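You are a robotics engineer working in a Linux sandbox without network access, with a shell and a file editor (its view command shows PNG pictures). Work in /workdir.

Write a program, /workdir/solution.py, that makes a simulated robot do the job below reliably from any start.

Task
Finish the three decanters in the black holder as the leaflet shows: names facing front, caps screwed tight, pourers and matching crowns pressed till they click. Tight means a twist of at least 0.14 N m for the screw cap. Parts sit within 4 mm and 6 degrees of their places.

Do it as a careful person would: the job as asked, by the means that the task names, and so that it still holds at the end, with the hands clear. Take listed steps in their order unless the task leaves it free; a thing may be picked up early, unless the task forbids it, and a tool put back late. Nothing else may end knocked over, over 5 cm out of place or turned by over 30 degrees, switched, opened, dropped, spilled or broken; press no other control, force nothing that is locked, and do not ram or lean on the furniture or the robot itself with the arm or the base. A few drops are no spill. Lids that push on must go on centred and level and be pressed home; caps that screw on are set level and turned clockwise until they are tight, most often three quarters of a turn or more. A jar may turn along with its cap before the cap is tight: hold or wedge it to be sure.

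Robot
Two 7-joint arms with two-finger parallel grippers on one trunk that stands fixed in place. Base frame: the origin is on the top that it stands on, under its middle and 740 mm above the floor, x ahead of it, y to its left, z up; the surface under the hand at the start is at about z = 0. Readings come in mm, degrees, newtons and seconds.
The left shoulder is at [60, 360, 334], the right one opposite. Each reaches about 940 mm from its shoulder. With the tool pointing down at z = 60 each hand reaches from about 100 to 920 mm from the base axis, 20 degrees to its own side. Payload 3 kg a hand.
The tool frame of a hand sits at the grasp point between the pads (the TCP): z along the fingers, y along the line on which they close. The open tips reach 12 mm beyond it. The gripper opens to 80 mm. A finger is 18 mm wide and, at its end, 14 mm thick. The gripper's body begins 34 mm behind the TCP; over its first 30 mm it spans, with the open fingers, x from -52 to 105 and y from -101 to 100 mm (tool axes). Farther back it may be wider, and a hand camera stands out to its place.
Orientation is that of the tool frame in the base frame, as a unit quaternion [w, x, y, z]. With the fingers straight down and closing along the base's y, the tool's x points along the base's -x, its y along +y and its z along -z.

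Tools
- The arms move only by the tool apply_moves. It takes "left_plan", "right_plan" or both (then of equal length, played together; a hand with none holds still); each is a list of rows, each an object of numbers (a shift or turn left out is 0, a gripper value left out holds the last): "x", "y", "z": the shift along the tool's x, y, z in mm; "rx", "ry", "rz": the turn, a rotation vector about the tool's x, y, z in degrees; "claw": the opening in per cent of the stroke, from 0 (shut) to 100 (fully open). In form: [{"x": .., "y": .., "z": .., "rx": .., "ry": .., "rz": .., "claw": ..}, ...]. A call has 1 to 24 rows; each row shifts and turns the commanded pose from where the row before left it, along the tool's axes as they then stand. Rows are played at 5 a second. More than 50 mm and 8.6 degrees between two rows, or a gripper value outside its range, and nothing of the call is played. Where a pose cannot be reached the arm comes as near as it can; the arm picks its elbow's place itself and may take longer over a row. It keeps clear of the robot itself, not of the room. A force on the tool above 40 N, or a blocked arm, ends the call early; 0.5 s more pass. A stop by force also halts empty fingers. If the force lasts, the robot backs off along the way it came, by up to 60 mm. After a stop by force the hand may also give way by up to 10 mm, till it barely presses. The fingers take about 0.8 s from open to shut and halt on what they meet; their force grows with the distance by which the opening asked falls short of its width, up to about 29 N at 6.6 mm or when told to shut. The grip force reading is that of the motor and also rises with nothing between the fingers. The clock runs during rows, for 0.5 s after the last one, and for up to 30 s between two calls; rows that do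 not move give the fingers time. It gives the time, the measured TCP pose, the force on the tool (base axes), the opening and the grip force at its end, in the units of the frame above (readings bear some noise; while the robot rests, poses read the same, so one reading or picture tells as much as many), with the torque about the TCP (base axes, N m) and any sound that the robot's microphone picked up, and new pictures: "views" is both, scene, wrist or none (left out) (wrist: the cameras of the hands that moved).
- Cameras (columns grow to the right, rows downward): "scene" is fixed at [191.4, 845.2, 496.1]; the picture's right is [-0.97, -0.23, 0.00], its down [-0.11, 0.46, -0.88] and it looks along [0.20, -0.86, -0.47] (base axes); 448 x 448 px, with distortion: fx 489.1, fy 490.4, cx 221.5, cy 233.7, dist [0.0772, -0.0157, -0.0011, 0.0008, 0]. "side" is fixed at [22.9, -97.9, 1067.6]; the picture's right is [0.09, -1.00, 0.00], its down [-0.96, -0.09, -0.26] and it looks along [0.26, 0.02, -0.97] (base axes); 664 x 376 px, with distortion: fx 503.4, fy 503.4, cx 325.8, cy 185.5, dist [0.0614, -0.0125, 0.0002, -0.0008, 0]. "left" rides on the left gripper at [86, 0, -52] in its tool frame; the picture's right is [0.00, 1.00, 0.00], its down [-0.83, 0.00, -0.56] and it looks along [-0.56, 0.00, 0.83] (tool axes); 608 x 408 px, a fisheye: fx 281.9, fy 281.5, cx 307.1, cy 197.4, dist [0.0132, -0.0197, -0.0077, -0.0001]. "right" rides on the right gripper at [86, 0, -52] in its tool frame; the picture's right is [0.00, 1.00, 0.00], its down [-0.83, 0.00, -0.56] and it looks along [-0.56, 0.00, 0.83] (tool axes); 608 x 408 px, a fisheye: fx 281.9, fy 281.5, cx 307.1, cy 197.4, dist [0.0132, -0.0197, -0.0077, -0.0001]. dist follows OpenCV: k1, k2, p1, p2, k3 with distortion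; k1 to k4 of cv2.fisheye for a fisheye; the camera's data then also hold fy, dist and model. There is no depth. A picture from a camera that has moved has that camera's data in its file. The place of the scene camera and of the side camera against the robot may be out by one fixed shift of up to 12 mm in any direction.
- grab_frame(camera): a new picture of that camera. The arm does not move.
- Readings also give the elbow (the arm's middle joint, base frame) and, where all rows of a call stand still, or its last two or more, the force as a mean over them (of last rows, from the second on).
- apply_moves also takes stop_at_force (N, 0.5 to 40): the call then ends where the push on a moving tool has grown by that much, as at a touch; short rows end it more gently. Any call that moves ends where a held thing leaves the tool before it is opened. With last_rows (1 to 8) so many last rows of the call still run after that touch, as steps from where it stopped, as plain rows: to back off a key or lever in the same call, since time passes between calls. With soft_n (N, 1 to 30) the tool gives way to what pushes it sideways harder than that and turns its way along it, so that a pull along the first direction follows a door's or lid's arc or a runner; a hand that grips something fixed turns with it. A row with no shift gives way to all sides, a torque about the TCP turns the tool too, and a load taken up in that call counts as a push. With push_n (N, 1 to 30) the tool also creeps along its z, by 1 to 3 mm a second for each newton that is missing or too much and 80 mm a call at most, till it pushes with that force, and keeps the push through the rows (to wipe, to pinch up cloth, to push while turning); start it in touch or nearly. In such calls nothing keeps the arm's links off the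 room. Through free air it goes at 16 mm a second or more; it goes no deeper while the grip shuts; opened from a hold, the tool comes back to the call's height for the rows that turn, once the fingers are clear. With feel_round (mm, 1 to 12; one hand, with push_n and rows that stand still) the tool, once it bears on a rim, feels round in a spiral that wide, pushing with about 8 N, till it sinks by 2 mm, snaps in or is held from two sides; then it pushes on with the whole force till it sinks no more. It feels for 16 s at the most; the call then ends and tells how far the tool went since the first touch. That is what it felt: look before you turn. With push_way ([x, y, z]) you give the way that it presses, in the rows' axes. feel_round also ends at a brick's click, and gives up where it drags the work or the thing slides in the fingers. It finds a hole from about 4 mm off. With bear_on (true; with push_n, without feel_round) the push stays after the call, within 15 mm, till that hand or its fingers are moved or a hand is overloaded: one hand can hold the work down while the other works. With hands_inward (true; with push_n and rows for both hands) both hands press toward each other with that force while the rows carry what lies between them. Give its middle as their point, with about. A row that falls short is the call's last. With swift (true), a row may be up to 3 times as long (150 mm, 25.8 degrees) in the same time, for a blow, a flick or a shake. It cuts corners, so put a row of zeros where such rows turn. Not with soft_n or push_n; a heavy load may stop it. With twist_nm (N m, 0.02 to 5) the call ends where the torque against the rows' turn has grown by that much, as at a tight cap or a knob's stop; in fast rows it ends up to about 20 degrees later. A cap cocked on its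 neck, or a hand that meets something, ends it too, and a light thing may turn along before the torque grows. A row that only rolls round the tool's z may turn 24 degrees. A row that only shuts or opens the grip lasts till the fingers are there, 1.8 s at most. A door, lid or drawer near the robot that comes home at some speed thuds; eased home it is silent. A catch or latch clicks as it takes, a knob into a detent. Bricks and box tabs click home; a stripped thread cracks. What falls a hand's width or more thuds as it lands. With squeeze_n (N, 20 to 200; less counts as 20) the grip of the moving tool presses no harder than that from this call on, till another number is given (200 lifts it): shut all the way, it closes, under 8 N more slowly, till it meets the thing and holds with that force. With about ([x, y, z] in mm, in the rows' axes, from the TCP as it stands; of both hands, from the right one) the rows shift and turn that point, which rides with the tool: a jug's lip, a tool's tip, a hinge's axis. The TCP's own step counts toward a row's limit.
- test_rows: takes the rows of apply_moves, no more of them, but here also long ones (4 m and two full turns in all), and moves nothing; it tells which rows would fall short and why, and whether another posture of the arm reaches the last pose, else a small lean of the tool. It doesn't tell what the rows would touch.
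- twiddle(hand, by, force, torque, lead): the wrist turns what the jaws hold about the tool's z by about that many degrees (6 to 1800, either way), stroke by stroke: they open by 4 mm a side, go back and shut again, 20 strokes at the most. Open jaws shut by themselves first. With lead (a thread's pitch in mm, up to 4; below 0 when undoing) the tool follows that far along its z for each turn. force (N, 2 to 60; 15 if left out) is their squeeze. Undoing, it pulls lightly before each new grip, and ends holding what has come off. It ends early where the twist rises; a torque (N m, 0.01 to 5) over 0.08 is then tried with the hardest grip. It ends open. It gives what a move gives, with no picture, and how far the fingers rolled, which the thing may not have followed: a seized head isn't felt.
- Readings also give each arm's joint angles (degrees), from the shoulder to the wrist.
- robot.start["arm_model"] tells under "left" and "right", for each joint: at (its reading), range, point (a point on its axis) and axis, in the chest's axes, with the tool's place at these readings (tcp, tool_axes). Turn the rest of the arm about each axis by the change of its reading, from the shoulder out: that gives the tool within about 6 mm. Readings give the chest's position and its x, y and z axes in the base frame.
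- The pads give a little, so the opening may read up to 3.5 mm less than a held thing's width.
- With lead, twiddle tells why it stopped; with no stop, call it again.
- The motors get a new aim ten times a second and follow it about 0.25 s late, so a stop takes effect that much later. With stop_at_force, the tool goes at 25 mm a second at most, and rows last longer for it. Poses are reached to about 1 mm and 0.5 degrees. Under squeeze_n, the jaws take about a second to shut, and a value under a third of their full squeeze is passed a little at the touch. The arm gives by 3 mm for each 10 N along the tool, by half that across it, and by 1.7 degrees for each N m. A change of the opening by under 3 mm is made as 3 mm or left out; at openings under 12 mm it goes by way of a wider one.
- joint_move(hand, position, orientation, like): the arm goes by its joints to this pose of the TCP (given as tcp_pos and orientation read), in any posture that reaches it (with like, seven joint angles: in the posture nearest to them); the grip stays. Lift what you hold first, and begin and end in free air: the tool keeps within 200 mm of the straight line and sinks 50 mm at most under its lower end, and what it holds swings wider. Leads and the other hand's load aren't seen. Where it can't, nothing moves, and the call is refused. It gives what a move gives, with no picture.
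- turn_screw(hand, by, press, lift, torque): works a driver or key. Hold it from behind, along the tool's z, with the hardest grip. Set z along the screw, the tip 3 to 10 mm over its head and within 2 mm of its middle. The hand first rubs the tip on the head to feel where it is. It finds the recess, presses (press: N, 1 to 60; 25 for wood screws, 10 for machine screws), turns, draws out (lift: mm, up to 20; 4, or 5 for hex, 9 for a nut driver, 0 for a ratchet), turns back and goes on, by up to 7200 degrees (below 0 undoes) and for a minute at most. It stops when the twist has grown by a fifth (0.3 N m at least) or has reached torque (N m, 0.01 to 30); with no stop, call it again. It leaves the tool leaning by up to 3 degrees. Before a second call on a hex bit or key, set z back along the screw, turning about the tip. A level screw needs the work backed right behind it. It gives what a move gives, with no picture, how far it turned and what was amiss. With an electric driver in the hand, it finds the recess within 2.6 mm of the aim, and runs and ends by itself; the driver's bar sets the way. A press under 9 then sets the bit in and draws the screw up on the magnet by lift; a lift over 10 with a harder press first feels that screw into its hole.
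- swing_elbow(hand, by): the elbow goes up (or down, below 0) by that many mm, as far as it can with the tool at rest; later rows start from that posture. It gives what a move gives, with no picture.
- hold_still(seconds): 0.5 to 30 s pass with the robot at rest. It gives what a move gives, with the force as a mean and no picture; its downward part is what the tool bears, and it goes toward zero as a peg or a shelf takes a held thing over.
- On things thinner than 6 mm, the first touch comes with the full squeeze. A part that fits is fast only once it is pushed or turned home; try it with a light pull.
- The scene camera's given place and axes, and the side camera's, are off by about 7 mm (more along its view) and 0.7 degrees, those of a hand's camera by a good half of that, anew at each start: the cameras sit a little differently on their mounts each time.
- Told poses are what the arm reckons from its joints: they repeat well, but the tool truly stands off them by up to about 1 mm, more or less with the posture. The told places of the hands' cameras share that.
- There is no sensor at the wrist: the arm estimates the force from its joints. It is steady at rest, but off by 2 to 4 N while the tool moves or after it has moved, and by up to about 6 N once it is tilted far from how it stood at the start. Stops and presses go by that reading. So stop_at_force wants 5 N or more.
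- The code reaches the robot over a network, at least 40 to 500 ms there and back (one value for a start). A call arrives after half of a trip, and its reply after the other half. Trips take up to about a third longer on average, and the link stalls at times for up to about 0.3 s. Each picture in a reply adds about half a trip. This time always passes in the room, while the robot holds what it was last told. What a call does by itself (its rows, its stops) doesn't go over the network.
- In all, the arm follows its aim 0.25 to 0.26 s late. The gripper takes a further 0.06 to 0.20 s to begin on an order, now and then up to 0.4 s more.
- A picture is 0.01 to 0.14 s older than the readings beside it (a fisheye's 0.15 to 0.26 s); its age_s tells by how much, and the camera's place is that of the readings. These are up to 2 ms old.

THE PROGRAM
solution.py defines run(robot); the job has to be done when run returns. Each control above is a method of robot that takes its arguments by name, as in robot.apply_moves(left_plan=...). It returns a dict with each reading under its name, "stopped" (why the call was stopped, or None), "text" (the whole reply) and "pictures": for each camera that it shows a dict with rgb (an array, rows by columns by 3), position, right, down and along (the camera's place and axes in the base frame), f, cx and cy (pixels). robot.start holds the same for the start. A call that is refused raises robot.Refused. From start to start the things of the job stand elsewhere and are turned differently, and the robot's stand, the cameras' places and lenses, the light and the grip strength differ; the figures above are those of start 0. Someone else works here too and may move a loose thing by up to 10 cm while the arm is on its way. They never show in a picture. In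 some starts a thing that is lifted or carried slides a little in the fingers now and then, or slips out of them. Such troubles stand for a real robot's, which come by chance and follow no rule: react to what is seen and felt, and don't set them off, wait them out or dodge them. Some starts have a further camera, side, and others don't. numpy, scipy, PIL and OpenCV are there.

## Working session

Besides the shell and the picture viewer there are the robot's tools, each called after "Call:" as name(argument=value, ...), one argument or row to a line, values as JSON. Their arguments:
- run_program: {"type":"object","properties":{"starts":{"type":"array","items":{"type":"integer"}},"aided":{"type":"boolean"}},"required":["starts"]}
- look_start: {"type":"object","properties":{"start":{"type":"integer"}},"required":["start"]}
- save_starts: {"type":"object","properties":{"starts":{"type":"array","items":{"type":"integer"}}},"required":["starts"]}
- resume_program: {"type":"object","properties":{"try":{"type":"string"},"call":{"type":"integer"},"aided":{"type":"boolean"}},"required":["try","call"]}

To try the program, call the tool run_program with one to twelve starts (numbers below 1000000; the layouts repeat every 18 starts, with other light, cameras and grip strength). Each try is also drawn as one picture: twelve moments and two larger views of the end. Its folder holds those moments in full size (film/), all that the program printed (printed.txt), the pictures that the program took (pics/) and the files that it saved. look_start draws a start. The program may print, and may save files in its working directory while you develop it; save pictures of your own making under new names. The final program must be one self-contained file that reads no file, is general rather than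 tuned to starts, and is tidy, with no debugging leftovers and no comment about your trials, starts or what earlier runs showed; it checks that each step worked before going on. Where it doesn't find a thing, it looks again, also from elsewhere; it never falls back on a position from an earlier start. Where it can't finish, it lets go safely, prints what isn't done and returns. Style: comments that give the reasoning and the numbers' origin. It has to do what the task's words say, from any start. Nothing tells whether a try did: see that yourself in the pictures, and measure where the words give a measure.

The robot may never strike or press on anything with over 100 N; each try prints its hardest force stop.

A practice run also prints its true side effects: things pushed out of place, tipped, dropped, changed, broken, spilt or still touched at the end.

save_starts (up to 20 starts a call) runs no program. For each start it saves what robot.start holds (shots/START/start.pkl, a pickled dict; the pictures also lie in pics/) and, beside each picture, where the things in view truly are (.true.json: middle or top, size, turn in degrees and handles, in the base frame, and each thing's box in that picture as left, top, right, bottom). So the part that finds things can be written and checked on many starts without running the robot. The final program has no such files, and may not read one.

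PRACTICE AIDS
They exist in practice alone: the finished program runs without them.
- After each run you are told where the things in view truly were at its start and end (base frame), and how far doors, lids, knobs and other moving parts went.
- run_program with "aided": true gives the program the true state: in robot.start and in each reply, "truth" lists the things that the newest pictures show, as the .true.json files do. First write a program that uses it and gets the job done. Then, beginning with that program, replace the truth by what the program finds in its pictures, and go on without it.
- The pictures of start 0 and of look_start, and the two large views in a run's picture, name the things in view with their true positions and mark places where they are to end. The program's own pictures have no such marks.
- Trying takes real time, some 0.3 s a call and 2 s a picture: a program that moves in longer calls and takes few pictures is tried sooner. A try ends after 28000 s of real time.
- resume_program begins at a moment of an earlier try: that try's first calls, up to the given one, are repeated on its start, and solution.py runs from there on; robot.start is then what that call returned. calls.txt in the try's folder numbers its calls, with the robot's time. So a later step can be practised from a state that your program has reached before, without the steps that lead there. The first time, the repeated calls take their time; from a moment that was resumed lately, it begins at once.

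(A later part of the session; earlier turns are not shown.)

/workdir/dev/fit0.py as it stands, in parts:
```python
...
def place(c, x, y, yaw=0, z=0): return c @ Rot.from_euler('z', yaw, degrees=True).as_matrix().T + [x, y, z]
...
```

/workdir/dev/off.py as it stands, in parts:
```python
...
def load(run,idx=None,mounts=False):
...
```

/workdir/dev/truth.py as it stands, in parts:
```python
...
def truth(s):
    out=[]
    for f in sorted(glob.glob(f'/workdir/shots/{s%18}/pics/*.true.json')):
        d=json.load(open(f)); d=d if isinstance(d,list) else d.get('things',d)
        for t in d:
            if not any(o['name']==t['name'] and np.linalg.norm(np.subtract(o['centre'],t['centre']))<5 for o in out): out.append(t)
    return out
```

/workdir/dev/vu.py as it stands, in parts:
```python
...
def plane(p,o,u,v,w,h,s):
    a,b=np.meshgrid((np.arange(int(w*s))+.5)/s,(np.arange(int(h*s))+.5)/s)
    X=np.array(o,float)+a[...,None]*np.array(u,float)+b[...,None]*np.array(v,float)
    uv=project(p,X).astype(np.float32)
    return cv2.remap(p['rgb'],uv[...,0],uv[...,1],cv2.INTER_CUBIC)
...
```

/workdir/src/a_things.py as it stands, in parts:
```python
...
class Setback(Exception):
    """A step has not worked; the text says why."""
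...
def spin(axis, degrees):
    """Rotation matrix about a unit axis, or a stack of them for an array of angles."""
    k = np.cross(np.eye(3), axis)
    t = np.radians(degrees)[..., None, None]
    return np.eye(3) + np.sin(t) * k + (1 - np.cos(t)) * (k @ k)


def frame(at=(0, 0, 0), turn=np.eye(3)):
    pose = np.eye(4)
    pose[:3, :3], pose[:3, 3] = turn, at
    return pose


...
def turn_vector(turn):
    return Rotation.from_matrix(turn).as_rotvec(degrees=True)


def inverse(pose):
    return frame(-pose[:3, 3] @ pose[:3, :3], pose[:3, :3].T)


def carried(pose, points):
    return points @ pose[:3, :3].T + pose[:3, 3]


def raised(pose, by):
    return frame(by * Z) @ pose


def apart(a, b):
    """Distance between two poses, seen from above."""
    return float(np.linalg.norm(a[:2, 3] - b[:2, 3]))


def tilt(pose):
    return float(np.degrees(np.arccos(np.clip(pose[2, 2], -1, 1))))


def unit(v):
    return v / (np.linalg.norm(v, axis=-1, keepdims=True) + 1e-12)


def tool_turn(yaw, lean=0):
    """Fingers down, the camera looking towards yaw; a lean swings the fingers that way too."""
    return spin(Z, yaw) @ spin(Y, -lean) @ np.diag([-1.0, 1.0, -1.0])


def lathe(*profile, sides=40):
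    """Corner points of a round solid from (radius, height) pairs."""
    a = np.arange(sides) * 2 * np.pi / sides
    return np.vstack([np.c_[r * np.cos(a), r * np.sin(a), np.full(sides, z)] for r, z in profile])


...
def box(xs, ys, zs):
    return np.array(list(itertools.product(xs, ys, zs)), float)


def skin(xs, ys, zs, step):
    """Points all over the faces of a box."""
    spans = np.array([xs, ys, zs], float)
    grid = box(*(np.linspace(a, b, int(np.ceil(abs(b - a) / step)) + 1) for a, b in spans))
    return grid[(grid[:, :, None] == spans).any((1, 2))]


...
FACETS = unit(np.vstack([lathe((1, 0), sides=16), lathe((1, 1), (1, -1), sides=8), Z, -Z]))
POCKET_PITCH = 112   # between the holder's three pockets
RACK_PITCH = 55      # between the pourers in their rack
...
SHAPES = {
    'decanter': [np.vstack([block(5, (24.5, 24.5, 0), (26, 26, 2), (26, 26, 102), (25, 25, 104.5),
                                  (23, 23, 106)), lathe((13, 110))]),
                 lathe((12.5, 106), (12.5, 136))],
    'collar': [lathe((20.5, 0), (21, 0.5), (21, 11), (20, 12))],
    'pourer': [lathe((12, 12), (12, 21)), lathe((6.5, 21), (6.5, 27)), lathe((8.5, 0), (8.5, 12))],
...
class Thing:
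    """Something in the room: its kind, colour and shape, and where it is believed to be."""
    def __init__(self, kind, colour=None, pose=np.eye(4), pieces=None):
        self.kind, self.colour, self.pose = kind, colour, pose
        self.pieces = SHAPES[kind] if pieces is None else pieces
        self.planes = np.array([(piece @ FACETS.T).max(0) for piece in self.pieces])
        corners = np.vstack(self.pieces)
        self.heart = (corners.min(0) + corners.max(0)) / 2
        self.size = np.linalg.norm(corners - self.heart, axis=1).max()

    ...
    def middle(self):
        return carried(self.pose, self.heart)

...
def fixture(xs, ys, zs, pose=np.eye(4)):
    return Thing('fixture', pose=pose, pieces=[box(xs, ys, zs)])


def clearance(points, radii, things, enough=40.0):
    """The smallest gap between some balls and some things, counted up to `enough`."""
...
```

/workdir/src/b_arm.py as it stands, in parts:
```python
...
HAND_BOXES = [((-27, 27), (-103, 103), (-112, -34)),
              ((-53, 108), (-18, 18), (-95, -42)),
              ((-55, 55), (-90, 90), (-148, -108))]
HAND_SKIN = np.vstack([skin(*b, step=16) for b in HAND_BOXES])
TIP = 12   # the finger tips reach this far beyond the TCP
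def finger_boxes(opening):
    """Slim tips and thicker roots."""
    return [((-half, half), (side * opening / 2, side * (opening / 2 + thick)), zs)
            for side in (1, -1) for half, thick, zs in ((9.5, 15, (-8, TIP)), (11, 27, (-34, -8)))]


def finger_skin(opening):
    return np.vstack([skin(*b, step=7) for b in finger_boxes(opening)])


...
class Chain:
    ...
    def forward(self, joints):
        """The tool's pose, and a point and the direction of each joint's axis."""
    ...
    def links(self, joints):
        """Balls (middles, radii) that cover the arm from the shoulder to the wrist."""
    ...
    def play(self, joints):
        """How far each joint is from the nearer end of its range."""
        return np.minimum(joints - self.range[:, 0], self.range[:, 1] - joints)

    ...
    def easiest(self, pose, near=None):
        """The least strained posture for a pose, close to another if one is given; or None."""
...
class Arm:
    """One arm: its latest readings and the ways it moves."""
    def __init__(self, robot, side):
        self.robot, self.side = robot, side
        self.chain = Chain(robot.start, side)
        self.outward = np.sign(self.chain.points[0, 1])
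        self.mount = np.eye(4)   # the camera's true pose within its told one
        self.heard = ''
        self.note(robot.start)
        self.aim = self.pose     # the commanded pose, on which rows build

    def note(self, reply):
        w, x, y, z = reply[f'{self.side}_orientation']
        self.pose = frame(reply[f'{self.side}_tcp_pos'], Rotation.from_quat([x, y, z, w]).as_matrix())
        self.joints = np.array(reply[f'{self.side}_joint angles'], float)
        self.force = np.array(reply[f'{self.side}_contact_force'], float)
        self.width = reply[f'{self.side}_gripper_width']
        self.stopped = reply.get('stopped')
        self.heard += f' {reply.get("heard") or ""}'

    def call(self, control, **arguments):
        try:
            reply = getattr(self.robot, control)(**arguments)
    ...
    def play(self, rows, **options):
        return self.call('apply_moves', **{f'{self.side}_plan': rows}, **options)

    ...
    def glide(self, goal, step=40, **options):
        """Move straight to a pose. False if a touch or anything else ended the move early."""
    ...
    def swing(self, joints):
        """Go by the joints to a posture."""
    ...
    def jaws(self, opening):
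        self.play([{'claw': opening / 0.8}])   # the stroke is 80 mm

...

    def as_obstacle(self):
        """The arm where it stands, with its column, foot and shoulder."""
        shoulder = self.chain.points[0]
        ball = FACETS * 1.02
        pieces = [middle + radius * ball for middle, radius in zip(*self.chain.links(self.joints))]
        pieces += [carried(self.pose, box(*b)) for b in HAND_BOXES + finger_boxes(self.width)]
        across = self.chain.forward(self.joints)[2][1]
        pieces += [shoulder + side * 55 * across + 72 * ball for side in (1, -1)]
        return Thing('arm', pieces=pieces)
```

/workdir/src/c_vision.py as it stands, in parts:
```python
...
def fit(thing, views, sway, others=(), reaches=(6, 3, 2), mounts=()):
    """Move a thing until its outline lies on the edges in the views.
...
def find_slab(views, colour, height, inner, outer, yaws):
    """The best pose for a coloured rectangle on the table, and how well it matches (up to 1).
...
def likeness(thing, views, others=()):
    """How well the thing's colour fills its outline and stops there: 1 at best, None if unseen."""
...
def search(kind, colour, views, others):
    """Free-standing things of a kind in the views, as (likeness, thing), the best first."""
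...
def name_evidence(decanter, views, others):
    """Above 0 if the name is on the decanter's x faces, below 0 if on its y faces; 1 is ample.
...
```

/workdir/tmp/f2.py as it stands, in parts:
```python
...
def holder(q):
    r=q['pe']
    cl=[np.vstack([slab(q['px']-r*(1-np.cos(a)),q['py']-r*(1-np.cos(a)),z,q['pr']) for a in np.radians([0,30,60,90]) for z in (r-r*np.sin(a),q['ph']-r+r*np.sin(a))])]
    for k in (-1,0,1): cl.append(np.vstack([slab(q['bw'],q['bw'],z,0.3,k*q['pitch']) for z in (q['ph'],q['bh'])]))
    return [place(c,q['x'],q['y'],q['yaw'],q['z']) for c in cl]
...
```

```bash
cd /workdir && python3 - <<'E'
import re
s=open('src/b_arm.py').read()
s=s.replace("""        self.heard = ''
        self.note(robot.start)
""","""        self.heard = ''
        self.held = None         # the part in the fingers
        self.hold = None         # and its pose in tool axes
        self.note(robot.start)
""")
s=s.replace("""        self.aim = self.pose     # the commanded pose, on which rows build
""","""        self.aim = self.pose     # the commanded pose, on which rows build

        # The arm's foot, column and shoulder stay where they are.
        shoulder = self.chain.points[0]
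        self.base = Thing('base', pose=frame(shoulder * [1, 1, 0]), pieces=[
            box((-150, 80), (-102, 102), (0, 35)), lathe((75, 0), (75, 220), sides=16),
            lathe((75, 200), (122, 280), (122, 380), (75, 410), sides=16)])
        self.rest = self.chain.easiest(frame(shoulder + [360, 20 * self.outward, 270], tool_turn(0)))
""")
s=s.replace("""        self.heard += f' {reply.get("heard") or ""}'
""","""        self.heard += f' {reply.get("heard") or ""}'
        if self.held:
            self.held.pose = self.pose @ self.hold
""")
i=s.index("    def as_obstacle(self):")
s=s[:i]+'''    def as_obstacle(self, joints):
        tool = self.chain.forward(joints)[0]
        pieces = [middle + 1.02 * radius * FACETS for middle, radius in zip(*self.chain.links(joints))]
        return Thing('arm', pieces=pieces + [carried(tool, box(*b)) for b in HAND_BOXES + finger_boxes(80)])


'''
open('src/b_arm.py','w').write(s)
E
cat > src/d_room.py <<'E'
# ---------------------------------------------------------------------- room

COLOURS = ('red', 'blue', 'green')   # the leaflet's order of the decanters, from left to right
NEEDED = ([(kind, colour) for kind in ('decanter', 'crown') for colour in COLOURS]
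          + 3 * [('collar', 'gold'), ('cap', 'gold')])
LIKELY = 0.5    # a part scores 0.7 or more in likeness, other patches of colour 0.4 at most
MARGIN = 18     # kept all round the arm on its way
SAFE_HEIGHT = 410   # with the TCP this high the hand passes over everything, the leaflet too


class Room:
    """Where everything is, how to get an arm past it, and how to look for what is missing."""

    def __init__(self, robot):
        self.arms = [Arm(robot, side) for side in ('left', 'right')]
        self.table = fixture((-300, 1000), (-1000, 1000), (-50, 0))
        self.mast = Thing('mast', pieces=[box((-60, 92), (-30, 30), (0, 105)), lathe((60, 0), (60, 60)),
                                          box((-35, 35), (-35, 35), (0, 1100))])
        self.walls = []
        self.unknown = [fixture((100, 800), (-700, 700), (0, 290))]   # not yet looked at
        self.holder = self.rack = self.leaflet = None
        self.loose = []
        self.stacks = {colour: [] for colour in COLOURS}   # what stands in each pocket

    def things(self, but=None):
        """All that may be in the way of a hand or of a look."""
        mounted = [part for stack in self.stacks.values() for part in stack]
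        every = [self.holder, self.rack, self.leaflet, self.mast, *self.loose, *mounted]
        every += [thing for arm in self.arms for thing in (arm.base, arm.held)]
        return [thing for thing in every if thing and thing is not but]

    # ---- moving

    def gaps(self, arm, but=None):
        """A function for the room round a posture: (arm and hand, extra points in tool axes).

        The other arm counts as resting, since it is sent there before this one moves.
        """
        resting = [other.as_obstacle(other.rest) for other in self.arms if other is not arm]
        things = [thing for thing in self.things(but) if thing is not arm.held]
        things += self.walls + self.unknown + resting + [self.table]
        foreign = [thing for thing in things if thing is not arm.base]

        def measure(joints, extra):
            tool = arm.chain.forward(joints)[0]
            body = clearance(*arm.chain.links(joints), foreign)
            return (clearance(carried(tool, HAND_SKIN), 0, things, body),
                    clearance(carried(tool, extra), 0, things))
        return measure

    @staticmethod
    def legs(arm, postures):
        """Cut a way into legs short enough for joint_move to go directly, the load kept upright."""
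        way = [postures[0]]
        for a, b in zip(postures, postures[1:]):
            count = int(np.ceil((np.abs(b - a) / [45, 45, 45, 45, 45, 45, 95]).max() - 0.02))
            for k in range(1, count + 1):
                joints = a + (b - a) * k / count
                tool = arm.chain.forward(joints)[0]
                if arm.held and k < count and tilt(tool @ arm.hold) > 5:
                    axis = (tool @ arm.hold)[:3, 2]
                    tool[:3, :3] = spin(unit(np.cross(axis, Z)), tilt(tool @ arm.hold)) @ tool[:3, :3]
                    level = arm.chain.easiest(tool, joints)
                    joints = joints if level is None else level
                way.append(joints)
        return way

    def route(self, arm, goal):
        """The lowest clear way to a posture, or None."""
        measure, extra = self.gaps(arm), finger_skin(arm.width)
        if arm.held:
            shells = [skin(*np.c_[piece.min(0), piece.max(0)], step=13) for piece in arm.held.pieces]
            extra = np.vstack([extra, carried(arm.hold, np.vstack(shells))])
        ends = [(joints, arm.chain.forward(joints)[0], min(measure(joints, extra))) for joints in (arm.joints, goal)]

        def clear(joints):
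            # Close to its two ends a way can't be roomier than they are.
            at = arm.chain.forward(joints)[0][:3, 3]
            need = min(MARGIN, *(gap - 2 + 0.25 * np.linalg.norm(at - tool[:3, 3]) for _, tool, gap in ends))
            return min(measure(joints, extra)) >= need

        for height in (0, 150, 200, 250, 300, 350, SAFE_HEIGHT, 500):
            over = [joints if tool[2, 3] > height - 10 else arm.chain.easiest(raised(tool, height - tool[2, 3]), joints)
                    for joints, tool, _ in ends]
            if any(joints is None for joints in over):
                continue
            way = self.legs(arm, [arm.joints, *over, goal])
            if all(clear(joints) for a, b in zip(way, way[1:])
                   for joints in np.linspace(a, b, int(np.abs((b - a) / [2, 2, 3, 2, 4, 4, 8]).max()) + 2)):
                return way[1:]
        return None

    def travel(self, arm, goal):
        for mover, posture in [(other, other.rest) for other in self.arms if other is not arm] + [(arm, goal)]:
            way = self.route(mover, posture) if np.abs(mover.joints - posture).max() > 1 else []
            if way is None:
                raise Setback(f'the {mover.side} arm has no clear way')
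            for joints in way:
                if not mover.swing(joints):
                    raise Setback(f'the {mover.side} arm was stopped on its way: {mover.stopped}')

    # ---- looking

    def look_from(self, pose, arms):
        """A list with the view from a tool pose; it is empty if no arm gets there with ease."""
        options = [(arm, arm.chain.easiest(pose)) for arm in arms if not arm.held]
        options = [(arm.chain.strain(joints)[0], arm, joints) for arm, joints in options if joints is not None]
        for strain, arm, joints in sorted(options, key=lambda option: option[0]):
            if strain < 6 and min(self.gaps(arm)(joints, finger_skin(80))) > MARGIN and self.route(arm, joints) is not None:
                self.travel(arm, joints)
                return [arm.look()]
        return []

    def look_round(self, spot, headings, height=270):
        """Views of a place on the table; the camera's axis is 34 degrees off the tool's."""
        views = []
        for heading in headings:
            at = np.r_[spot[:2], height] - (0.67 * (height + 52) - 86) * spin(Z, heading)[:, 0]
            views += self.look_from(frame(at, tool_turn(heading)), self.arms)
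        return views

    def find_fixture(self, kind, colour, views, height, inner, outer, yaws):
        """The holder, rack or leaflet, by its colour and footprint; they match by 0.5 or more."""
        for spot in ((300, 0), (300, -300), (500, 0), (300, 300), None):
            pose, match = find_slab(views, colour, height, inner, outer, yaws)
            if match > 0.35:
                return Thing(kind, colour, pose)
            if spot:
                views += self.look_round(spot, (0, 90, -90), SAFE_HEIGHT)
        raise Setback(f'the {kind} is not to be seen')

    def survey(self):
        """Find everything, and calibrate both hand cameras on the holder."""
        for arm in self.arms:
            arm.glide(raised(arm.aim, max(SAFE_HEIGHT - arm.aim[2, 3], 1)))
        views = []
        for arm in self.arms:   # three views from above cover each arm's half of the table
            for x, y, lean in ((400, 330, -25), (330, 170, -30), (330, 0, 0)):
                views += self.look_from(frame((x, y * arm.outward, SAFE_HEIGHT), tool_turn(0, lean)), [arm])
        self.holder = self.find_fixture('holder', 'black', views, 15, (-42, 42, 184), (-70, 70, 212), range(-90, 90, 3))
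        self.leaflet = self.find_fixture('leaflet', 'pale', views, 0, (0, 40, 210), (-40, 40, 250), range(-30, 31, 2))
        # The holder is screwed to the bench, 455 mm from the wall behind and 600 from the right one.
        self.walls = [fixture(xs, ys, (0, 1500), self.holder.pose)
                      for xs, ys in (((455, 500), (-900, 900)), ((-600, 500), (-650, -600)))]
        self.unknown = [fixture((100, 800), (-700, 700), (0, 140))]   # no part is taller

        # Only the last joint turns between these views, which parts the camera's error from the holder's place.
        for arm in reversed(self.arms):
            for yaw in (30, -60, -150, -240):
                views += self.look_from(frame(self.holder.pose[:3, 3] + [15, 0, 230], tool_turn(yaw * arm.outward)), [arm])
        fit(self.holder, views, (10, 10, 0, 0, 0, 3), reaches=(12, 8, 5, 3, 2, 2), mounts=self.arms)

        self.rack = self.find_fixture('rack', 'wood', views, 14, (-22, 22, 85), (-42, 42, 105), range(-90, 90, 3))
        fit(self.rack, views, (6, 6, 0, 0, 0, 3), self.things(self.rack))
        self.loose = [Thing('pourer', 'pale', self.rack.pose @ frame((0, k * RACK_PITCH, 2))) for k in (1, 0, -1)]
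        self.take_stock(views)
        self.unknown = []
        self.look_for_missing()

    def missing(self):
        missing = list(NEEDED)
        for thing in self.things():
            if (thing.kind, thing.colour) in missing:
                missing.remove((thing.kind, thing.colour))
        return missing

    def take_stock(self, views, reach=np.inf):
        """Strike out the parts that are no longer where they were, and add the missing ones seen."""
        for part in [part for part in self.loose if part.kind != 'pourer']:
            near = [view for view in views if apart(view.tool, part.pose) < reach]
            score = likeness(part, near, self.things(part))
            if score is not None and score < LIKELY:
                dbg(f'struck out {part} {score:.2f}', part)  #DBG
                self.loose.remove(part)
        # The tall things come first, as they hide others. Collars and caps compete for the gold patches.
        for kinds in (('decanter',), ('crown',), ('cap', 'collar')):
            found = [pair for kind, colour in sorted(set(self.missing())) if kind in kinds
                     for pair in search(kind, colour, views, self.things())]
            for score, part in sorted(found, key=lambda pair: -pair[0]):
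                if (score > LIKELY and (part.kind, part.colour) in self.missing()
                        and clearance(part.middle[None], 0, self.things()) > 5):
                    self.loose.append(part)
                    if part.kind == 'decanter':
                        self.read_name(part, views)
                    dbg(f'found {part} {score:.2f}', part)  #DBG

    def read_name(self, decanter, views):
        """Add to what is known of the name's faces, and turn the pose so that they are its x faces."""
        evidence = decanter.named + name_evidence(decanter, views, self.things(decanter))
        if evidence < 0:
            decanter.pose = decanter.pose @ frame(turn=spin(Z, 90))
        decanter.named = abs(evidence)

    def look_for_missing(self, *near):
        """Look round the given places, then all over the table, till nothing is missing."""
        for spot in (*near, *itertools.product((380, 180), (0, -170, 170, -380, 380))):
            if not self.missing():
                return
            self.take_stock(self.look_round(spot, (0, 120, 240)), reach=450)


E
cat > src/e_job.py <<'E'
# ----------------------------------------------------------------------- job

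# For each kind of part, in the leaflet's order: the TCP's height over its foot, the width read
# when it is gripped there, the opening that passes it, the height at which its foot would meet
# the rim of its seat, and its foot's height when it is home. Heights were felt with the hand.
Step = namedtuple('Step', 'grip width opening rim home')
STEPS = {
    'decanter': Step(124, 23.4, 56, 31, 8),
    'collar': Step(14, 40.2, 62, 144, 114),
    'pourer': Step(27, 22.4, 42, 144, 132),
    'cap': Step(28, 32.2, 52, 159, 128),
    'crown': Step(34, 40.6, 60, 163, 126),
}
HOVER = 65      # this far above its grip the hand sees a part whole, with the tips clear of it
OVER_RIM = 24   # a part is brought this far over its seat's rim before the last look
TOUCH = 6       # the force reading wanders by up to 4 N
TWIST = 0.25    # N m; 0.14 is asked for, the rest covers the error of the reading
THREAD = 3      # the cap's pitch
TRIES = 6


class Job:
    def __init__(self, robot):
        self.room = Room(robot)

    # ---- planning

    def pocket(self, colour):
        """The pose of a decanter in its pocket; its x faces, with the name, look to front and back."""
        return self.room.holder.pose @ frame((0, POCKET_PITCH * (1 - COLOURS.index(colour)), STEPS['decanter'].home))

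    def seat(self, colour, height):
        """An upright pose on the axis of a colour's decanter, or of its empty pocket."""
        stack = self.room.stacks[colour]
        at = carried(stack[0].pose, 130 * Z) if stack else self.pocket(colour)[:3, 3]
        return frame((at[0], at[1], height), self.pocket(colour)[:3, :3])

    @staticmethod
    def grip_pose(part, yaw, lean):
        """The tool on a standing part; a leaning hand stays higher by the dip of its tips' corner."""
        dip = TIP * (np.cos(np.radians(lean)) - 1) + 9 * abs(np.sin(np.radians(lean)))
        return frame(carried(part.pose, (STEPS[part.kind].grip + dip) * Z), tool_turn(yaw, lean))

    def approach(self, arm, kind, hold, colour):
        """The easiest way to hold a part over its seat: (strain, postures, the part's last yaw).

        A decanter can go in two ways round. Round parts go on in any turn, and two postures a
        quarter turn apart are chosen, for two looks at the decanter.
        """
        over = self.seat(colour, STEPS[kind].rim + OVER_RIM)
        yaws = (0, 180) if kind == 'decanter' else range(0, 360, 30)
        postures = {yaw: arm.chain.easiest(over @ frame(turn=spin(Z, yaw)) @ inverse(hold)) for yaw in yaws}
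        options = []
        for yaw, turn in itertools.product(yaws, (0,) if kind == 'decanter' else (90, -90)):
            first, last = postures[(yaw + turn) % 360], postures[yaw]
            if first is not None and last is not None and np.abs(first - last).max() < 120:
                strain = arm.chain.strain([first, last]).mean() + ((last[6] - arm.chain.range[6].mean()) / 200) ** 2
                options.append((strain, [first, last] if turn else [last], yaw))
        return min(options, key=lambda option: option[0], default=(np.inf, None, None))

    def choose_grip(self, part, colour):
        """The arm, yaw and lean that leave most room round a part and strain the joints least."""
        fingers = finger_skin(STEPS[part.kind].opening)
        fingers = fingers[fingers[:, 2] < TIP - 5]   # the very tips come close to the table by design
        options, measures = [], {arm: self.room.gaps(arm, part) for arm in self.room.arms}
        for arm, yaw, lean in itertools.product(self.room.arms, range(0, 360, 15), (0, 10, -10, 20, -20, 30, -30)):
            joints = arm.chain.easiest(self.grip_pose(part, yaw, lean))
            if joints is not None:
                options.append((arm.chain.strain(joints)[0] + (lean / 14) ** 2, arm, yaw, lean, joints))
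        best = (np.inf, None)
        for cost, arm, yaw, lean, joints in sorted(options, key=lambda option: option[0]):
            if cost > best[0]:
                break
            tool = self.grip_pose(part, yaw, lean)
            above = arm.chain.easiest(raised(tool, HOVER), joints)
            if above is None:
                continue
            body, tips = np.min([measures[arm](posture, fingers) for posture in (joints, above)], axis=0)
            cost += 3 * max(1 - body / 25, 0) ** 2 + 3 * max(1 - tips / 15, 0) ** 2
            if body > 5 and tips > 3 and cost < best[0]:
                cost += self.approach(arm, part.kind, inverse(tool) @ part.pose, colour)[0]
                best = min(best, (cost, (arm, yaw, lean, above)), key=lambda option: option[0])
                if best[1] and best[0] == cost: self.last = (round(cost, 2), round(body), round(tips), joints.round())  #DBG
        if best[1] is None:
            raise Setback(f'no hand gets at the {part}')
        return best[1]

    # ---- picking up

    @staticmethod
    def come_down(arm, goal, point, heights):
        """Stop at some heights over a goal, each time taking out what the last stop was off by.

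        Friction leaves the joints up to 2 mm short, by an amount that stays the same while they
        keep their direction. `point` (tool axes) is the one that has to be right.
        """
        lag = np.zeros(3)
        for height in heights:
            if not arm.glide(frame(height * Z - lag) @ goal, step=20, stop_at_force=TOUCH + 3):
                raise Setback('the hand met something on its way down')
            lag = carried(arm.pose, point) - carried(arm.aim, point)
        dbg(f'came down: off {(carried(arm.pose, point) - carried(goal, point) - height * Z).round(2)}')  #DBG

    def next_part(self, kind, colour):
        """A loose part for this step; of like parts the leftmost."""
        for _ in range(2):
            parts = [part for part in self.room.loose if part.kind == kind and part.colour not in set(COLOURS) - {colour}]
            if parts:
                return max(parts, key=lambda part: part.pose[1, 3])
            self.room.look_for_missing()
        raise Setback(f'no {kind} is to be seen')

    def pick(self, part, colour):
        """Take a part and lift it; returns the arm that holds it."""
        room, step = self.room, STEPS[part.kind]
        if part.kind == 'decanter' and part.named < 1:
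            room.read_name(part, room.look_round(part.pose[:3, 3], (0, 90, 180, 270)))
        arm, yaw, lean, above = self.choose_grip(part, colour)
        dbg(f'pick {part} {arm.side} yaw {yaw} lean {lean} {self.last}', part)  #DBG
        room.travel(arm, above)
        arm.jaws(step.opening)

        # Someone may have moved it, or a neighbour, while the arm was on its way.
        view, before, known = arm.look(), part.pose, list(room.loose)
        room.take_stock([view], reach=160)
        if room.loose != known:
            room.look_for_missing(before[:3, 3])
            raise Setback(f'something has been moved near the {part}')
        if part.kind == 'pourer':
            slot = inverse(room.rack.pose) @ part.pose
            fit(room.rack, [view], (2, 2, 0, 0, 0, 0.5), room.things(room.rack))
            part.pose = room.rack.pose @ slot
        else:
            fit(part, [view], (3, 3, 0, 0, 0, 2 * (part.kind == 'decanter')), room.things(part), (10, 5, 3, 2))
        dbg(f'refit by {(part.pose - before)[:2, 3].round(1)}', part)  #DBG

        self.come_down(arm, self.grip_pose(part, yaw, lean), np.zeros(3), (30, 12, 0))
        arm.jaws(0)
        if abs(arm.width - step.width) > 2.5:
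            raise Setback(f'the fingers closed on {arm.width} mm, which is not the {part}')
        room.loose.remove(part)
        arm.held, arm.hold = part, inverse(arm.pose) @ part.pose
        arm.hold[1, 3] -= carried(arm.hold, step.grip * Z)[1]   # the fingers have centred it
        if not arm.glide(raised(arm.aim, 22), step=8) or not arm.glide(raised(arm.aim, 25), step=25):
            raise Setback(f'the {part} did not come up')
        return arm

    # ---- putting on

    def measure_hold(self, arm, view):
        """See how the part sits between the fingers: it can slide and turn only in their plane."""
        part = arm.held
        if part.kind == 'pourer':
            return
        closing = arm.hold[1, :3]
        quarter = np.degrees(np.arctan2(closing[1], closing[0])) - 90
        if part.kind != 'decanter':
            part.pose = part.pose @ frame(turn=spin(Z, quarter))
            sway = (2, 0.01, 1, 0, 0.5, 0)
        else:
            sway = (1, 1, 1, 0.3, 0.3, 1.5)
        before = arm.hold  #DBG
        n = fit(part, [view], sway, self.room.things(part), (10, 5, 3, 2))
        if part.kind != 'decanter':
            part.pose = part.pose @ frame(turn=spin(Z, -quarter))
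        arm.hold = inverse(arm.pose) @ part.pose
        dbg(f'hold n {n} {arm.hold[:3, 3].round(2)} change {(arm.hold - before)[:3, 3].round(2)} {turn_vector(arm.hold[:3, :3] @ before[:3, :3].T).round(1)} like {likeness(part, [view], self.room.things(part))}', part)  #DBG

    def lower(self, arm, height, force=TOUCH, step=5):
        """Lower the held part's foot towards a height till it touches; returns its height then."""
        arm.glide(raised(arm.aim, height - (arm.aim @ arm.hold)[2, 3]), step=step, stop_at_force=force)
        return arm.held.pose[2, 3]

    def set_on(self, arm, colour):
        """Bring the held part over its seat and lower it till it is past the rim and rests."""
        room, part, step = self.room, arm.held, STEPS[arm.held.kind]
        _, postures, yaw = self.approach(arm, part.kind, arm.hold, colour)
        if postures is None:
            raise Setback(f'the {arm.side} arm does not reach the {colour} pocket')
        views = []
        for joints in postures:
            room.travel(arm, joints)
            views.append(arm.look())
        self.measure_hold(arm, views[-1])
        if part.kind != 'decanter':
            # Each view tells best what lies across it; with both, the arm's own error drops out.
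            decanter = room.stacks[colour][0]
            before = decanter.pose  #DBG
            n = fit(decanter, views, (1.5, 1.5, 0, 0, 0, 2), room.things(decanter))
            dbg(f'seat n {n} moved {(decanter.pose - before)[:2, 3].round(2)}', decanter)  #DBG

        goal = self.seat(colour, step.rim) @ frame(turn=spin(Z, yaw)) @ inverse(arm.hold)
        self.come_down(arm, goal, arm.hold[:3, 3], (15, 9, 4))
        arm.heard = ''
        height = self.lower(arm, step.home - 4)
        dbg(f'touched at {height:.1f} home {step.home} heard {arm.heard.strip()}', part)  #DBG
        if height > step.home + 9 and part.kind == 'pourer':
            arm.play([{}] * 4, push_n=8, feel_round=4)
            arm.aim, height = arm.pose, part.pose[2, 3]
            dbg(f'felt round to {(part.pose - goal @ arm.hold)[:2, 3].round(1)} height {height:.1f}', part)  #DBG
        if height > step.home + 9:
            raise Setback(f'the {part} stopped {height - step.home:.0f} mm short of its place')

    def press_home(self, arm):
        """Press till the part clicks. The arm gives 3 mm for 10 N, so it aims that much deeper."""
        for force in (22, 28, 34):
            if 'snap' in arm.heard or 'click' in arm.heard:
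                return
            self.lower(arm, arm.held.pose[2, 3] - 4 - 0.3 * force, force, step=2)
            arm.glide(arm.pose)
        if 'snap' not in arm.heard and 'click' not in arm.heard:
            raise Setback(f'the {arm.held} did not click')

    def screw_tight(self, arm, colour):
        """Turn the cap that rests on the thread; the square pocket keeps the decanter from turning."""
        look = -arm.pose[:3, 0]
        upright = frame(self.seat(colour, 0)[:3, 3] + Z * arm.pose[2, 3], tool_turn(np.degrees(np.arctan2(look[1], look[0]))))
        if tilt(upright @ inverse(arm.pose)) > 2 or apart(upright, arm.pose) > 0.7:
            arm.glide(upright)
        for _ in range(3):
            arm.call('twiddle', hand=arm.side, by=1080, force=15, torque=TWIST, lead=THREAD)
            arm.aim = arm.pose
            if 'torque asked' in (arm.stopped or ''):
                break
        sunk = upright[2, 3] - arm.pose[2, 3]
        dbg(f'screwed, sunk {sunk:.1f}')  #DBG
        if 'torque asked' not in (arm.stopped or '') or sunk < THREAD:
            raise Setback('the cap did not come tight')

    def mount(self, kind, colour):
        """One step of the leaflet, for one decanter."""
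        room, step = self.room, STEPS[kind]
        arm = next((arm for arm in room.arms if arm.held), None) or self.pick(self.next_part(kind, colour), colour)
        part = arm.held
        self.set_on(arm, colour)
        if kind in ('pourer', 'crown'):
            self.press_home(arm)
        arm.held = None
        arm.jaws(step.opening)
        if kind == 'cap':
            self.screw_tight(arm, colour)
        part.pose = self.seat(colour, step.home)
        room.stacks[colour].append(part)
        arm.glide(raised(arm.pose, HOVER + 10), step=20)
        view = arm.look()
        if kind == 'decanter':
            fit(part, [view], (1, 1, 0, 0, 0, 2), room.things(part))
        dbg(f'mounted {part} like {likeness(part, [view], room.things(part))}', part)  #DBG

    def recover(self):
        """After a setback: let go of what isn't held properly, and get the hands up."""
        for arm in self.room.arms:
            if arm.held and arm.width < STEPS[arm.held.kind].width - 8:
                dbg('lost it', arm.held)  #DBG
                arm.held = None
            if not arm.held and arm.width < 40:
                arm.jaws(60)
            if arm.pose[2, 3] < 230:
                arm.glide(raised(arm.pose, 40), step=10)

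    def finish(self):
        """Work through the leaflet; returns what is left undone."""
        self.room.survey()
        for kind, colour in itertools.product(STEPS, COLOURS):
            for _ in range(TRIES):
                try:
                    self.mount(kind, colour)
                    break
                except Setback as setback:
                    print(f'{colour} {kind}: {setback}')
                    dbg(f'SETBACK {colour} {kind}: {setback}')  #DBG
                    self.recover()
            else:
                return [f'{colour} {kind}']
        return []


def run(robot):
    job = Job(robot)
    undone = job.finish()
    print('not done: ' + ', '.join(undone) if undone else 'done')
E
python3 - <<'E'
s=open('/workdir/src/a_things.py').read()
s=s.replace("""        self.kind, self.colour, self.pose = kind, colour, pose
""","""        self.kind, self.colour, self.pose = kind, colour, pose
        self.named = 0.0   # for a decanter: how sure it is that the name is on its x faces
""")
if not s.endswith('\n\n\n'): s=s.rstrip('\n')+'\n\n\n'
open('/workdir/src/a_things.py','w').write(s)
s=open('/workdir/src/c_vision.py').read()
open('/workdir/src/c_vision.py','w').write(s.rstrip('\n')+'\n\n\n')
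E
cat > src/z_debug.py <<'E'


import pickle, time as _time
_T = dict(n=0, t0=_time.time(), truth=None, f=None, calls=0)
_NM = {'decanter': '%s decanter', 'crown': '%s crown', 'cap': 'screw cap', 'collar': 'neck collar', 'pourer': 'pourer'}
def _w(s):
    if _T['f'] is None: _T['f'] = open('log.txt', 'w')
    _T['f'].write(s + '\n'); _T['f'].flush()
def dbg(msg, part=None):
    if part is not None:
        msg += f' | at {part.middle.round(1).tolist()}'
        if part.kind == 'decanter': msg += f' yaw {turn_vector(part.pose[:3, :3])[2]:.1f}'
        T = _T['truth']
        if T:
            T = T.get('things', T) if isinstance(T, dict) else T
            c = [t for t in T if t['name'] == _NM[part.kind].replace('%s', part.colour)]
            if c:
                t = min(c, key=lambda t: np.linalg.norm(np.array(t['centre']) - part.middle))
                msg += f' true {t["centre"]} yaw {t["yaw"]} tilt {t["tilt"]}'
    _w(msg)
def trace_call(arm, control, arguments, reply):
    _T['calls'] += 1
    if reply.get('truth'): _T['truth'] = reply['truth']
    plan = arguments.get(arm.side + '_plan')
    d = ''
    if plan: d = f'{len(plan)}x' + str({k: round(v, 1) for k, v in plan[0].items() if abs(v) > .05 or k == 'claw'}).replace("'", '').replace(' ', '')
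    opt = {k: v for k, v in arguments.items() if not k.endswith('_plan') and k not in ('hand', 'position', 'orientation', 'like', 'seconds')}
    ex = {k[:34]: str(v)[:160] for k, v in reply.items() if not k.startswith(('left_', 'right_', 'chest', 'stop', 'head')) and 'joints allow' not in k and k not in ('text', 'pictures', 'truth', 'time')}
    if 'like' in arguments and np.abs(arm.joints - arguments['like']).max() > 4: ex['LIKE'] = np.round(arguments['like']).tolist()
    if control != 'hold_still':
        _w(f'   . #{_T["calls"]} {reply["time"]:.0f} {arm.side[0]} {control[:5]} {d} {opt or ""} at {arm.pose[:3, 3].round(1).tolist()} j {arm.joints.round().astype(int).tolist()} F {arm.force.tolist()} w {arm.width} {(reply.get("stopped") or "")[:160]} {ex or ""}')
def trace_view(arm, reply):
    _T['n'] += 1; _T['calls'] += 1; _T['truth'] = reply.get('truth')
    pickle.dump(dict(pic=reply['pictures'][arm.side], side=arm.side, pose=arm.pose, width=arm.width, joints=arm.joints, mount=arm.mount, truth=reply.get('truth'),
                     held=arm.held and (arm.held.kind, arm.held.colour), hold=arm.hold,
                     things=[(t.kind, t.colour, t.pose) for t in _T['room'].things() if t.kind in SHAPES]), open(f'v{_T["n"]:03d}.pkl', 'wb'))
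    _w(f'   . view {_T["n"]} real {_time.time() - _T["t0"]:.0f} s')
_init = Room.__init__
def _init2(self, robot):
    _init(self, robot); _T['room'] = self
Room.__init__ = _init2
E
cat > build.py <<'E'
import glob,sys
final='final' in sys.argv
out=''
for f in sorted(glob.glob('/workdir/src/*.py')):
    if final and 'z_debug' in f: continue
    out+=''.join(l for l in open(f) if not (final and l.rstrip().endswith('#DBG')))
compile(out,'solution.py','exec')
open('/workdir/solution.py','w').write(out.rstrip('\n')+'\n'); print(len(out.splitlines()),'lines')
E
cat > tmp/plan.py <<'E'
exec(open('dev/off.py').read())
def dbg(*a): pass
class Rob:
    Refused=Exception
def mk(s):
    r=Rob(); r.start=pickle.load(open(f'shots/{s}/start.pkl','rb')); J=Job(r); R=J.room; T=truth(s); R.unknown=[]
    c={-425:-40,-375:10,-325:60}[int(min(t['centre'][1] for t in T if t['name']=='pourer'))]
    R.holder=Thing('holder','black',frame((295,c,0))); R.rack=Thing('rack','wood',frame((245,c-330,0)))
    R.walls = [fixture(xs, ys, (0, 1500), R.holder.pose) for xs, ys in (((455, 500), (-900, 900)), ((-600, 500), (-650, -600)))]
    for t in T:
        n=t['name'].split(); p=t['centre']
        if n[-1]=='leaflet': R.leaflet=Thing('leaflet','pale',frame((p[0],p[1],0),spin(Z,t['yaw']+90))@frame((-96,0,0)))
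        else: R.loose.append(Thing(n[-1],n[0] if n[0] in COLOURS else 'pale' if n[0]=='pourer' else 'gold',frame((p[0],p[1],2*(n[0]=='pourer')),spin(Z,t['yaw']+90))))
    for a in R.arms: a.joints=a.rest; a.width=60
    return J,R
if __name__=='__main__':
  for s in map(int,sys.argv[1:]):
    J,R=mk(s); t0=time.time(); print('start',s)
    for kind,col in itertools.product(STEPS,COLOURS):
        part=J.next_part(kind,col)
        try: arm,yaw,lean,above=J.choose_grip(part,col)
        except Setback as e: print('  FAIL',part,part.pose[:2,3]); R.loose.remove(part); continue
        for o in R.arms:
            if o is not arm and o.joints is not o.rest:
                if R.route(o,o.rest) is None: print('  NO REST')
                o.joints=o.rest
        w1=R.route(arm,above); tool=J.grip_pose(part,yaw,lean); at=part.pose[:2,3].round()
        R.loose.remove(part); arm.held=part; arm.hold=inverse(tool)@part.pose; arm.width=STEPS[kind].width
        arm.joints=arm.chain.easiest(raised(tool,47),above)
        st,post,y2=J.approach(arm,kind,arm.hold,col); w2=R.route(arm,post[0])
        hs=lambda w: None if w is None else [int(arm.chain.forward(q)[0][2,3]) for q in w]
        if J.last[0]>1.5 or lean or w1 is None or w2 is None or 'v' in sys.argv[0]: print(f'  {part} {at} {arm.side[0]} yaw {yaw} lean {lean} {J.last} seat {st:.1f} {hs(w1)} {hs(w2)}')
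        part.pose=J.seat(col,STEPS[kind].home); R.stacks[col].append(part); arm.held=None; arm.width=60
        arm.joints=arm.chain.easiest(raised(arm.chain.forward(post[-1])[0],20),post[-1])
    print('  ',round(time.time()-t0),'s')
E
python3 build.py && python3 tmp/plan.py 0 9 14 2>&1 | sed 's/np.float64//g; s/array//g'
```

```text
1215 lines
start 0
  blue decanter [176. 243.] r yaw 135 lean 20 ((4.76), 7, 40, ([ 49.,  28.,  29., 121.,  11.,  24., -71.])) seat 1.0 [191] None
  green decanter [405. 116.] l yaw 225 lean 0 ((0.02), 30, 40, ([ 27.,   3.,   8., 152.,  -1.,  25., -99.])) seat 0.0 [392, 188] None
  collar [374. 415.] l yaw 0 lean -10 ((2.29), 40, 8, ([ -8.,  16.,  -2., 161.,  -5.,  13.,  -5.])) seat 0.2 [183, 150, 80] [150, 183]
  collar [391.  21.] r yaw 0 lean 0 ((2.3), 7, 9, ([ 49.,  30.,  -0., 134.,   0.,  16.,  49.])) seat 0.2 [348, 79] None
  collar [ 360. -102.] l yaw 0 lean -10 ((2.86), 6, 8, ([ 46.,  36.,   9., 120.,   6.,  30.,  49.])) seat 0.0 [363, 80] [199, 199, 183]
  pourer [ 245. -315.] l yaw 15 lean -20 ((3.76), 11, 8, ([56., 54., 18., 86.,  8., 44., 77.])) seat 0.1 None None
  pourer [ 245. -370.] l yaw 15 lean -30 ((5.73), 20, 9, ([55., 67., 23., 64., 10., 56., 75.])) seat 0.2 None None
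  pourer [ 245. -425.] r yaw 345 lean -30 ((9.35), 26, 9, ([-25.,   8.,   5., 170.,  -5.,  32.,   1.])) seat 0.3 [326, 96] [255, 500, 508, 509, 499, 197]
  cap [ 369. -262.] l yaw 0 lean -10 ((0.62), 27, 22, ([55., 52.,  9., 85.,  2., 48., 59.])) seat 0.1 [406, 94] [183, 212]
  cap [ 353. -362.] l yaw 270 lean 10 ((0.57), 35, 22, ([ 65.,  62.,   3.,  70.,   2.,  39., -25.])) seat 0.1 [212, 94] [149, 201, 212]
  cap [ 364. -455.] r yaw 345 lean -10 ((4.05), 15, 22, ([-17.,  13.,  -0., 162.,  -1.,  15.,  -1.])) seat 1.8 [326, 94] [149, 181, 212]
   60 s
start 9
  red decanter [472. 418.] l yaw 330 lean -20 ((2.8), 40, 40, ([ -3.,   8.,  -1., 142., -15.,  48., -23.])) seat 0.7 [191] [181]
  blue decanter [226. 334.] r yaw 135 lean 30 ((6.26), 11, 29, ([ 44.,  44.,  33.,  99.,  11.,  30., -77.])) seat 0.4 [409, 191] None
  green decanter [307. 311.] r yaw 30 lean -10 ((0.55), 25, 40, ([65., 48.,  5., 75.,  3., 64., 37.])) seat 0.0 [199, 195, 190] None
  collar [ 54. 151.] l yaw 105 lean -10 ((16.06), 14, 8, ([  36.,   19.,   35.,  167., -143.,   16.,  -43.])) seat 3.0 None None
  collar [199. -54.] l yaw 15 lean 0 ((1.15), 14, 9, ([ 71.,  25.,   0., 146.,  -1.,   9.,  87.])) seat 0.0 None None
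  pourer [ 245. -215.] l yaw 330 lean -20 ((3.75), 25, 9, ([ 58.,  44.,  13., 100.,   4.,  53.,  35.])) seat 1.2 [96] [149, 200, 197]
  pourer [ 245. -270.] l yaw 30 lean -10 ((1.3), 19, 9, ([ 61.,  45.,  12., 102.,   3.,  32.,  97.])) seat 0.1 [191, 95] None
  pourer [ 245. -325.] l yaw 30 lean -20 ((3.78), 10, 9, ([56., 53., 19., 89.,  8., 37., 91.])) seat 0.1 None None
   48 s
start 14
  red decanter [363. 442.] l yaw 30 lean -20 ((3.26), 40, 40, ([ -8.,  -5.,  -9., 158.,   5.,  46.,   9.])) seat 0.7 [389, 191] [299, 299, 299, 181]
  blue decanter [138. 196.] r yaw 150 lean 20 ((3.35), 11, 40, ([ 49.,  22.,  30., 129.,  18.,  27., -89.])) seat 0.1 [400, 191] None
  green decanter [412. 251.] r yaw 90 lean 0 ((0.42), 40, 40, ([ 58.,  41.,   2.,  89.,  -2.,  50., -29.])) seat 0.4 [203, 188] None
  collar [403. 147.] r yaw 30 lean -10 ((3.01), 5, 8, ([ 51.,  43.,   4., 103.,   2.,  43.,  23.])) seat 0.0 [150, 80] [150, 183]
  collar [ 533. -187.] l yaw 60 lean 0 ((1.52), 13, 9, ([ 62.,  58., -17.,  79.,  20.,  46.,  99.])) seat 0.0 [445, 199, 78] [141, 182]
  pourer [ 245. -215.] l yaw 315 lean -10 ((3.8), 21, 9, ([ 69.,  40.,   3., 106.,   4.,  43.,  23.])) seat 2.8 [95] None
  pourer [ 245. -270.] l yaw 30 lean -10 ((1.3), 19, 9, ([ 61.,  45.,  12., 102.,   3.,  32.,  97.])) seat 0.1 [200, 95] None
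  pourer [ 245. -325.] l yaw 30 lean -20 ((3.76), 10, 9, ([56., 53., 19., 89.,  8., 37., 91.])) seat 0.1 None None
  cap [ 325. -199.] r yaw 60 lean -10 ((3.21), 11, 20, ([ 28.,  12.,   1., 163., -23.,  14.,  -9.])) seat 0.0 [325, 94] [150, 190, 212]
   44 s
```

```bash
cd /workdir && cat > tmp/p2.py <<'E'
__name__='x'
exec(open('tmp/plan.py').read())
J,R=mk(0); L,Rr=R.arms
print(L.rest.round(),Rr.rest.round()); print(np.c_[Rr.chain.links(Rr.rest)].round())
def who(arm,q):
    th=R.things()+R.walls+[o.as_obstacle(o.rest) for o in R.arms if o is not arm]
    tool=arm.chain.forward(q)[0]
    a=sorted((round(clearance(*arm.chain.links(q),[t],80)),t.kind) for t in th if t is not arm.base)[:2]
    b=sorted((round(clearance(carried(tool,HAND_SKIN),0,[t],80)),t.kind) for t in th)[:2]
    return a,b
for y in (-200,-315,-370,-425):
  for z in (29,95,200):
    for lean in (0,-10,-20):
        q=L.chain.easiest(frame((245,y,z),tool_turn(0,lean)))
        print(y,z,lean,None if q is None else (q.round().tolist(),who(L,q)))
E
python3 tmp/p2.py
```

```text
[ -3. -30.  -0. 108.  -0. 102.  -3.] [ -3. -30.  -0. 108.  -0. 102.  -3.]
[[   5. -357.  430.   68.]
 [ -42. -355.  512.   68.]
 [ -89. -353.  595.   68.]
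 [  14. -359.  742.   60.]
 [  89. -363.  758.   60.]
 [ 420. -380.  769.   52.]
 [ 420. -380.  814.   52.]
 [ 420. -380.  854.   52.]
 [ -23. -306.  649.   65.]
 [ 335. -314.  811.   60.]
 [ 260. -317.  795.   55.]
 [ 165. -337.  774.   55.]
 [ -28. -406.  649.   65.]
 [ 329. -437.  811.   60.]
 [ 254. -426.  795.   55.]
 [ 162. -397.  774.   55.]]
-200 29 0 ([73.0, 36.0, -1.0, 117.0, 1.0, 27.0, 71.0], ([(22, 'mast'), (61, 'base')], [(32, 'holder'), (34, 'pourer')]))
-200 29 -10 ([58.0, 38.0, 12.0, 114.0, 3.0, 33.0, 65.0], ([(62, 'mast'), (65, 'base')], [(27, 'holder'), (33, 'pourer')]))
-200 29 -20 ([51.0, 41.0, 18.0, 110.0, 10.0, 39.0, 57.0], ([(74, 'base'), (80, 'arm')], [(19, 'holder'), (32, 'pourer')]))
-200 95 0 ([73.0, 28.0, -1.0, 119.0, 1.0, 34.0, 71.0], ([(44, 'mast'), (61, 'base')], [(25, 'base'), (80, 'arm')]))
-200 95 -10 ([61.0, 29.0, 9.0, 116.0, 8.0, 39.0, 63.0], ([(61, 'base'), (62, 'mast')], [(45, 'base'), (80, 'arm')]))
-200 95 -20 ([51.0, 32.0, 17.0, 112.0, 13.0, 46.0, 57.0], ([(74, 'base'), (80, 'arm')], [(61, 'base'), (80, 'arm')]))
-200 200 0 ([74.0, 16.0, -3.0, 118.0, 1.0, 46.0, 71.0], ([(57, 'mast'), (61, 'base')], [(25, 'base'), (80, 'arm')]))
-200 200 -10 ([65.0, 18.0, 5.0, 115.0, 10.0, 51.0, 63.0], ([(61, 'base'), (80, 'arm')], [(42, 'base'), (80, 'arm')]))
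-200 200 -20 ([57.0, 21.0, 11.0, 111.0, 17.0, 58.0, 57.0], ([(74, 'base'), (80, 'arm')], [(48, 'base'), (80, 'arm')]))
-315 29 0 ([74.0, 51.0, 0.0, 88.0, -1.0, 41.0, 75.0], ([(-29, 'base'), (-3, 'mast')], [(6, 'base'), (34, 'pourer')]))
-315 29 -10 ([66.0, 53.0, 9.0, 85.0, 3.0, 46.0, 69.0], ([(-14, 'base'), (30, 'mast')], [(15, 'base'), (31, 'pourer')]))
-315 29 -20 ([60.0, 56.0, 14.0, 80.0, 9.0, 53.0, 63.0], ([(8, 'base'), (53, 'mast')], [(26, 'base'), (30, 'holder')]))
-315 95 0 ([74.0, 43.0, 1.0, 90.0, -1.0, 46.0, 75.0], ([(-29, 'base'), (3, 'mast')], [(6, 'base'), (80, 'arm')]))
-315 95 -10 ([66.0, 45.0, 8.0, 87.0, 5.0, 51.0, 69.0], ([(-14, 'base'), (28, 'mast')], [(9, 'base'), (80, 'arm')]))
-315 95 -20 ([58.0, 49.0, 16.0, 83.0, 8.0, 57.0, 65.0], ([(11, 'base'), (58, 'mast')], [(14, 'base'), (80, 'arm')]))
-315 200 0 ([74.0, 34.0, 1.0, 89.0, -1.0, 57.0, 75.0], ([(-19, 'base'), (21, 'mast')], [(-41, 'base'), (80, 'arm')]))
-315 200 -10 ([68.0, 36.0, 5.0, 86.0, 7.0, 61.0, 69.0], ([(0, 'base'), (31, 'mast')], [(-32, 'base'), (80, 'arm')]))
-315 200 -20 ([58.0, 40.0, 16.0, 82.0, 9.0, 67.0, 67.0], ([(22, 'base'), (57, 'mast')], [(-21, 'base'), (80, 'arm')]))
-370 29 0 ([77.0, 61.0, -2.0, 69.0, 2.0, 51.0, 75.0], ([(-58, 'base'), (-14, 'mast')], [(2, 'base'), (34, 'pourer')]))
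-370 29 -10 ([69.0, 63.0, 8.0, 64.0, 3.0, 56.0, 71.0], ([(-37, 'base'), (18, 'mast')], [(11, 'base'), (31, 'pourer')]))
-370 29 -20 ([63.0, 68.0, 15.0, 58.0, 5.0, 63.0, 67.0], ([(-7, 'base'), (42, 'mast')], [(23, 'base'), (31, 'cap')]))
-370 95 0 ([77.0, 54.0, -2.0, 71.0, 2.0, 55.0, 75.0], ([(-65, 'base'), (-14, 'mast')], [(2, 'base'), (80, 'arm')]))
-370 95 -10 ([69.0, 56.0, 7.0, 67.0, 4.0, 60.0, 71.0], ([(-37, 'base'), (14, 'mast')], [(9, 'base'), (80, 'arm')]))
-370 95 -20 ([61.0, 60.0, 17.0, 61.0, 4.0, 66.0, 69.0], ([(-4, 'base'), (44, 'mast')], [(14, 'base'), (80, 'arm')]))
-370 200 0 ([77.0, 45.0, -2.0, 70.0, 2.0, 65.0, 75.0], ([(-47, 'base'), (-9, 'mast')], [(-45, 'base'), (80, 'arm')]))
-370 200 -10 ([68.0, 48.0, 9.0, 66.0, 3.0, 69.0, 73.0], ([(-22, 'base'), (19, 'mast')], [(-35, 'base'), (80, 'arm')]))
-370 200 -20 ([61.0, 52.0, 17.0, 60.0, 5.0, 75.0, 71.0], ([(8, 'base'), (43, 'mast')], [(-24, 'base'), (80, 'arm')]))
-425 29 0 None
-425 29 -10 None
-425 29 -20 None
-425 95 0 ([76.0, 77.0, 1.0, 29.0, -1.0, 74.0, 77.0], ([(-77, 'base'), (-13, 'mast')], [(8, 'base'), (80, 'arm')]))
-425 95 -10 None
-425 95 -20 None
-425 200 0 None
-425 200 -10 None
-425 200 -20 None
```

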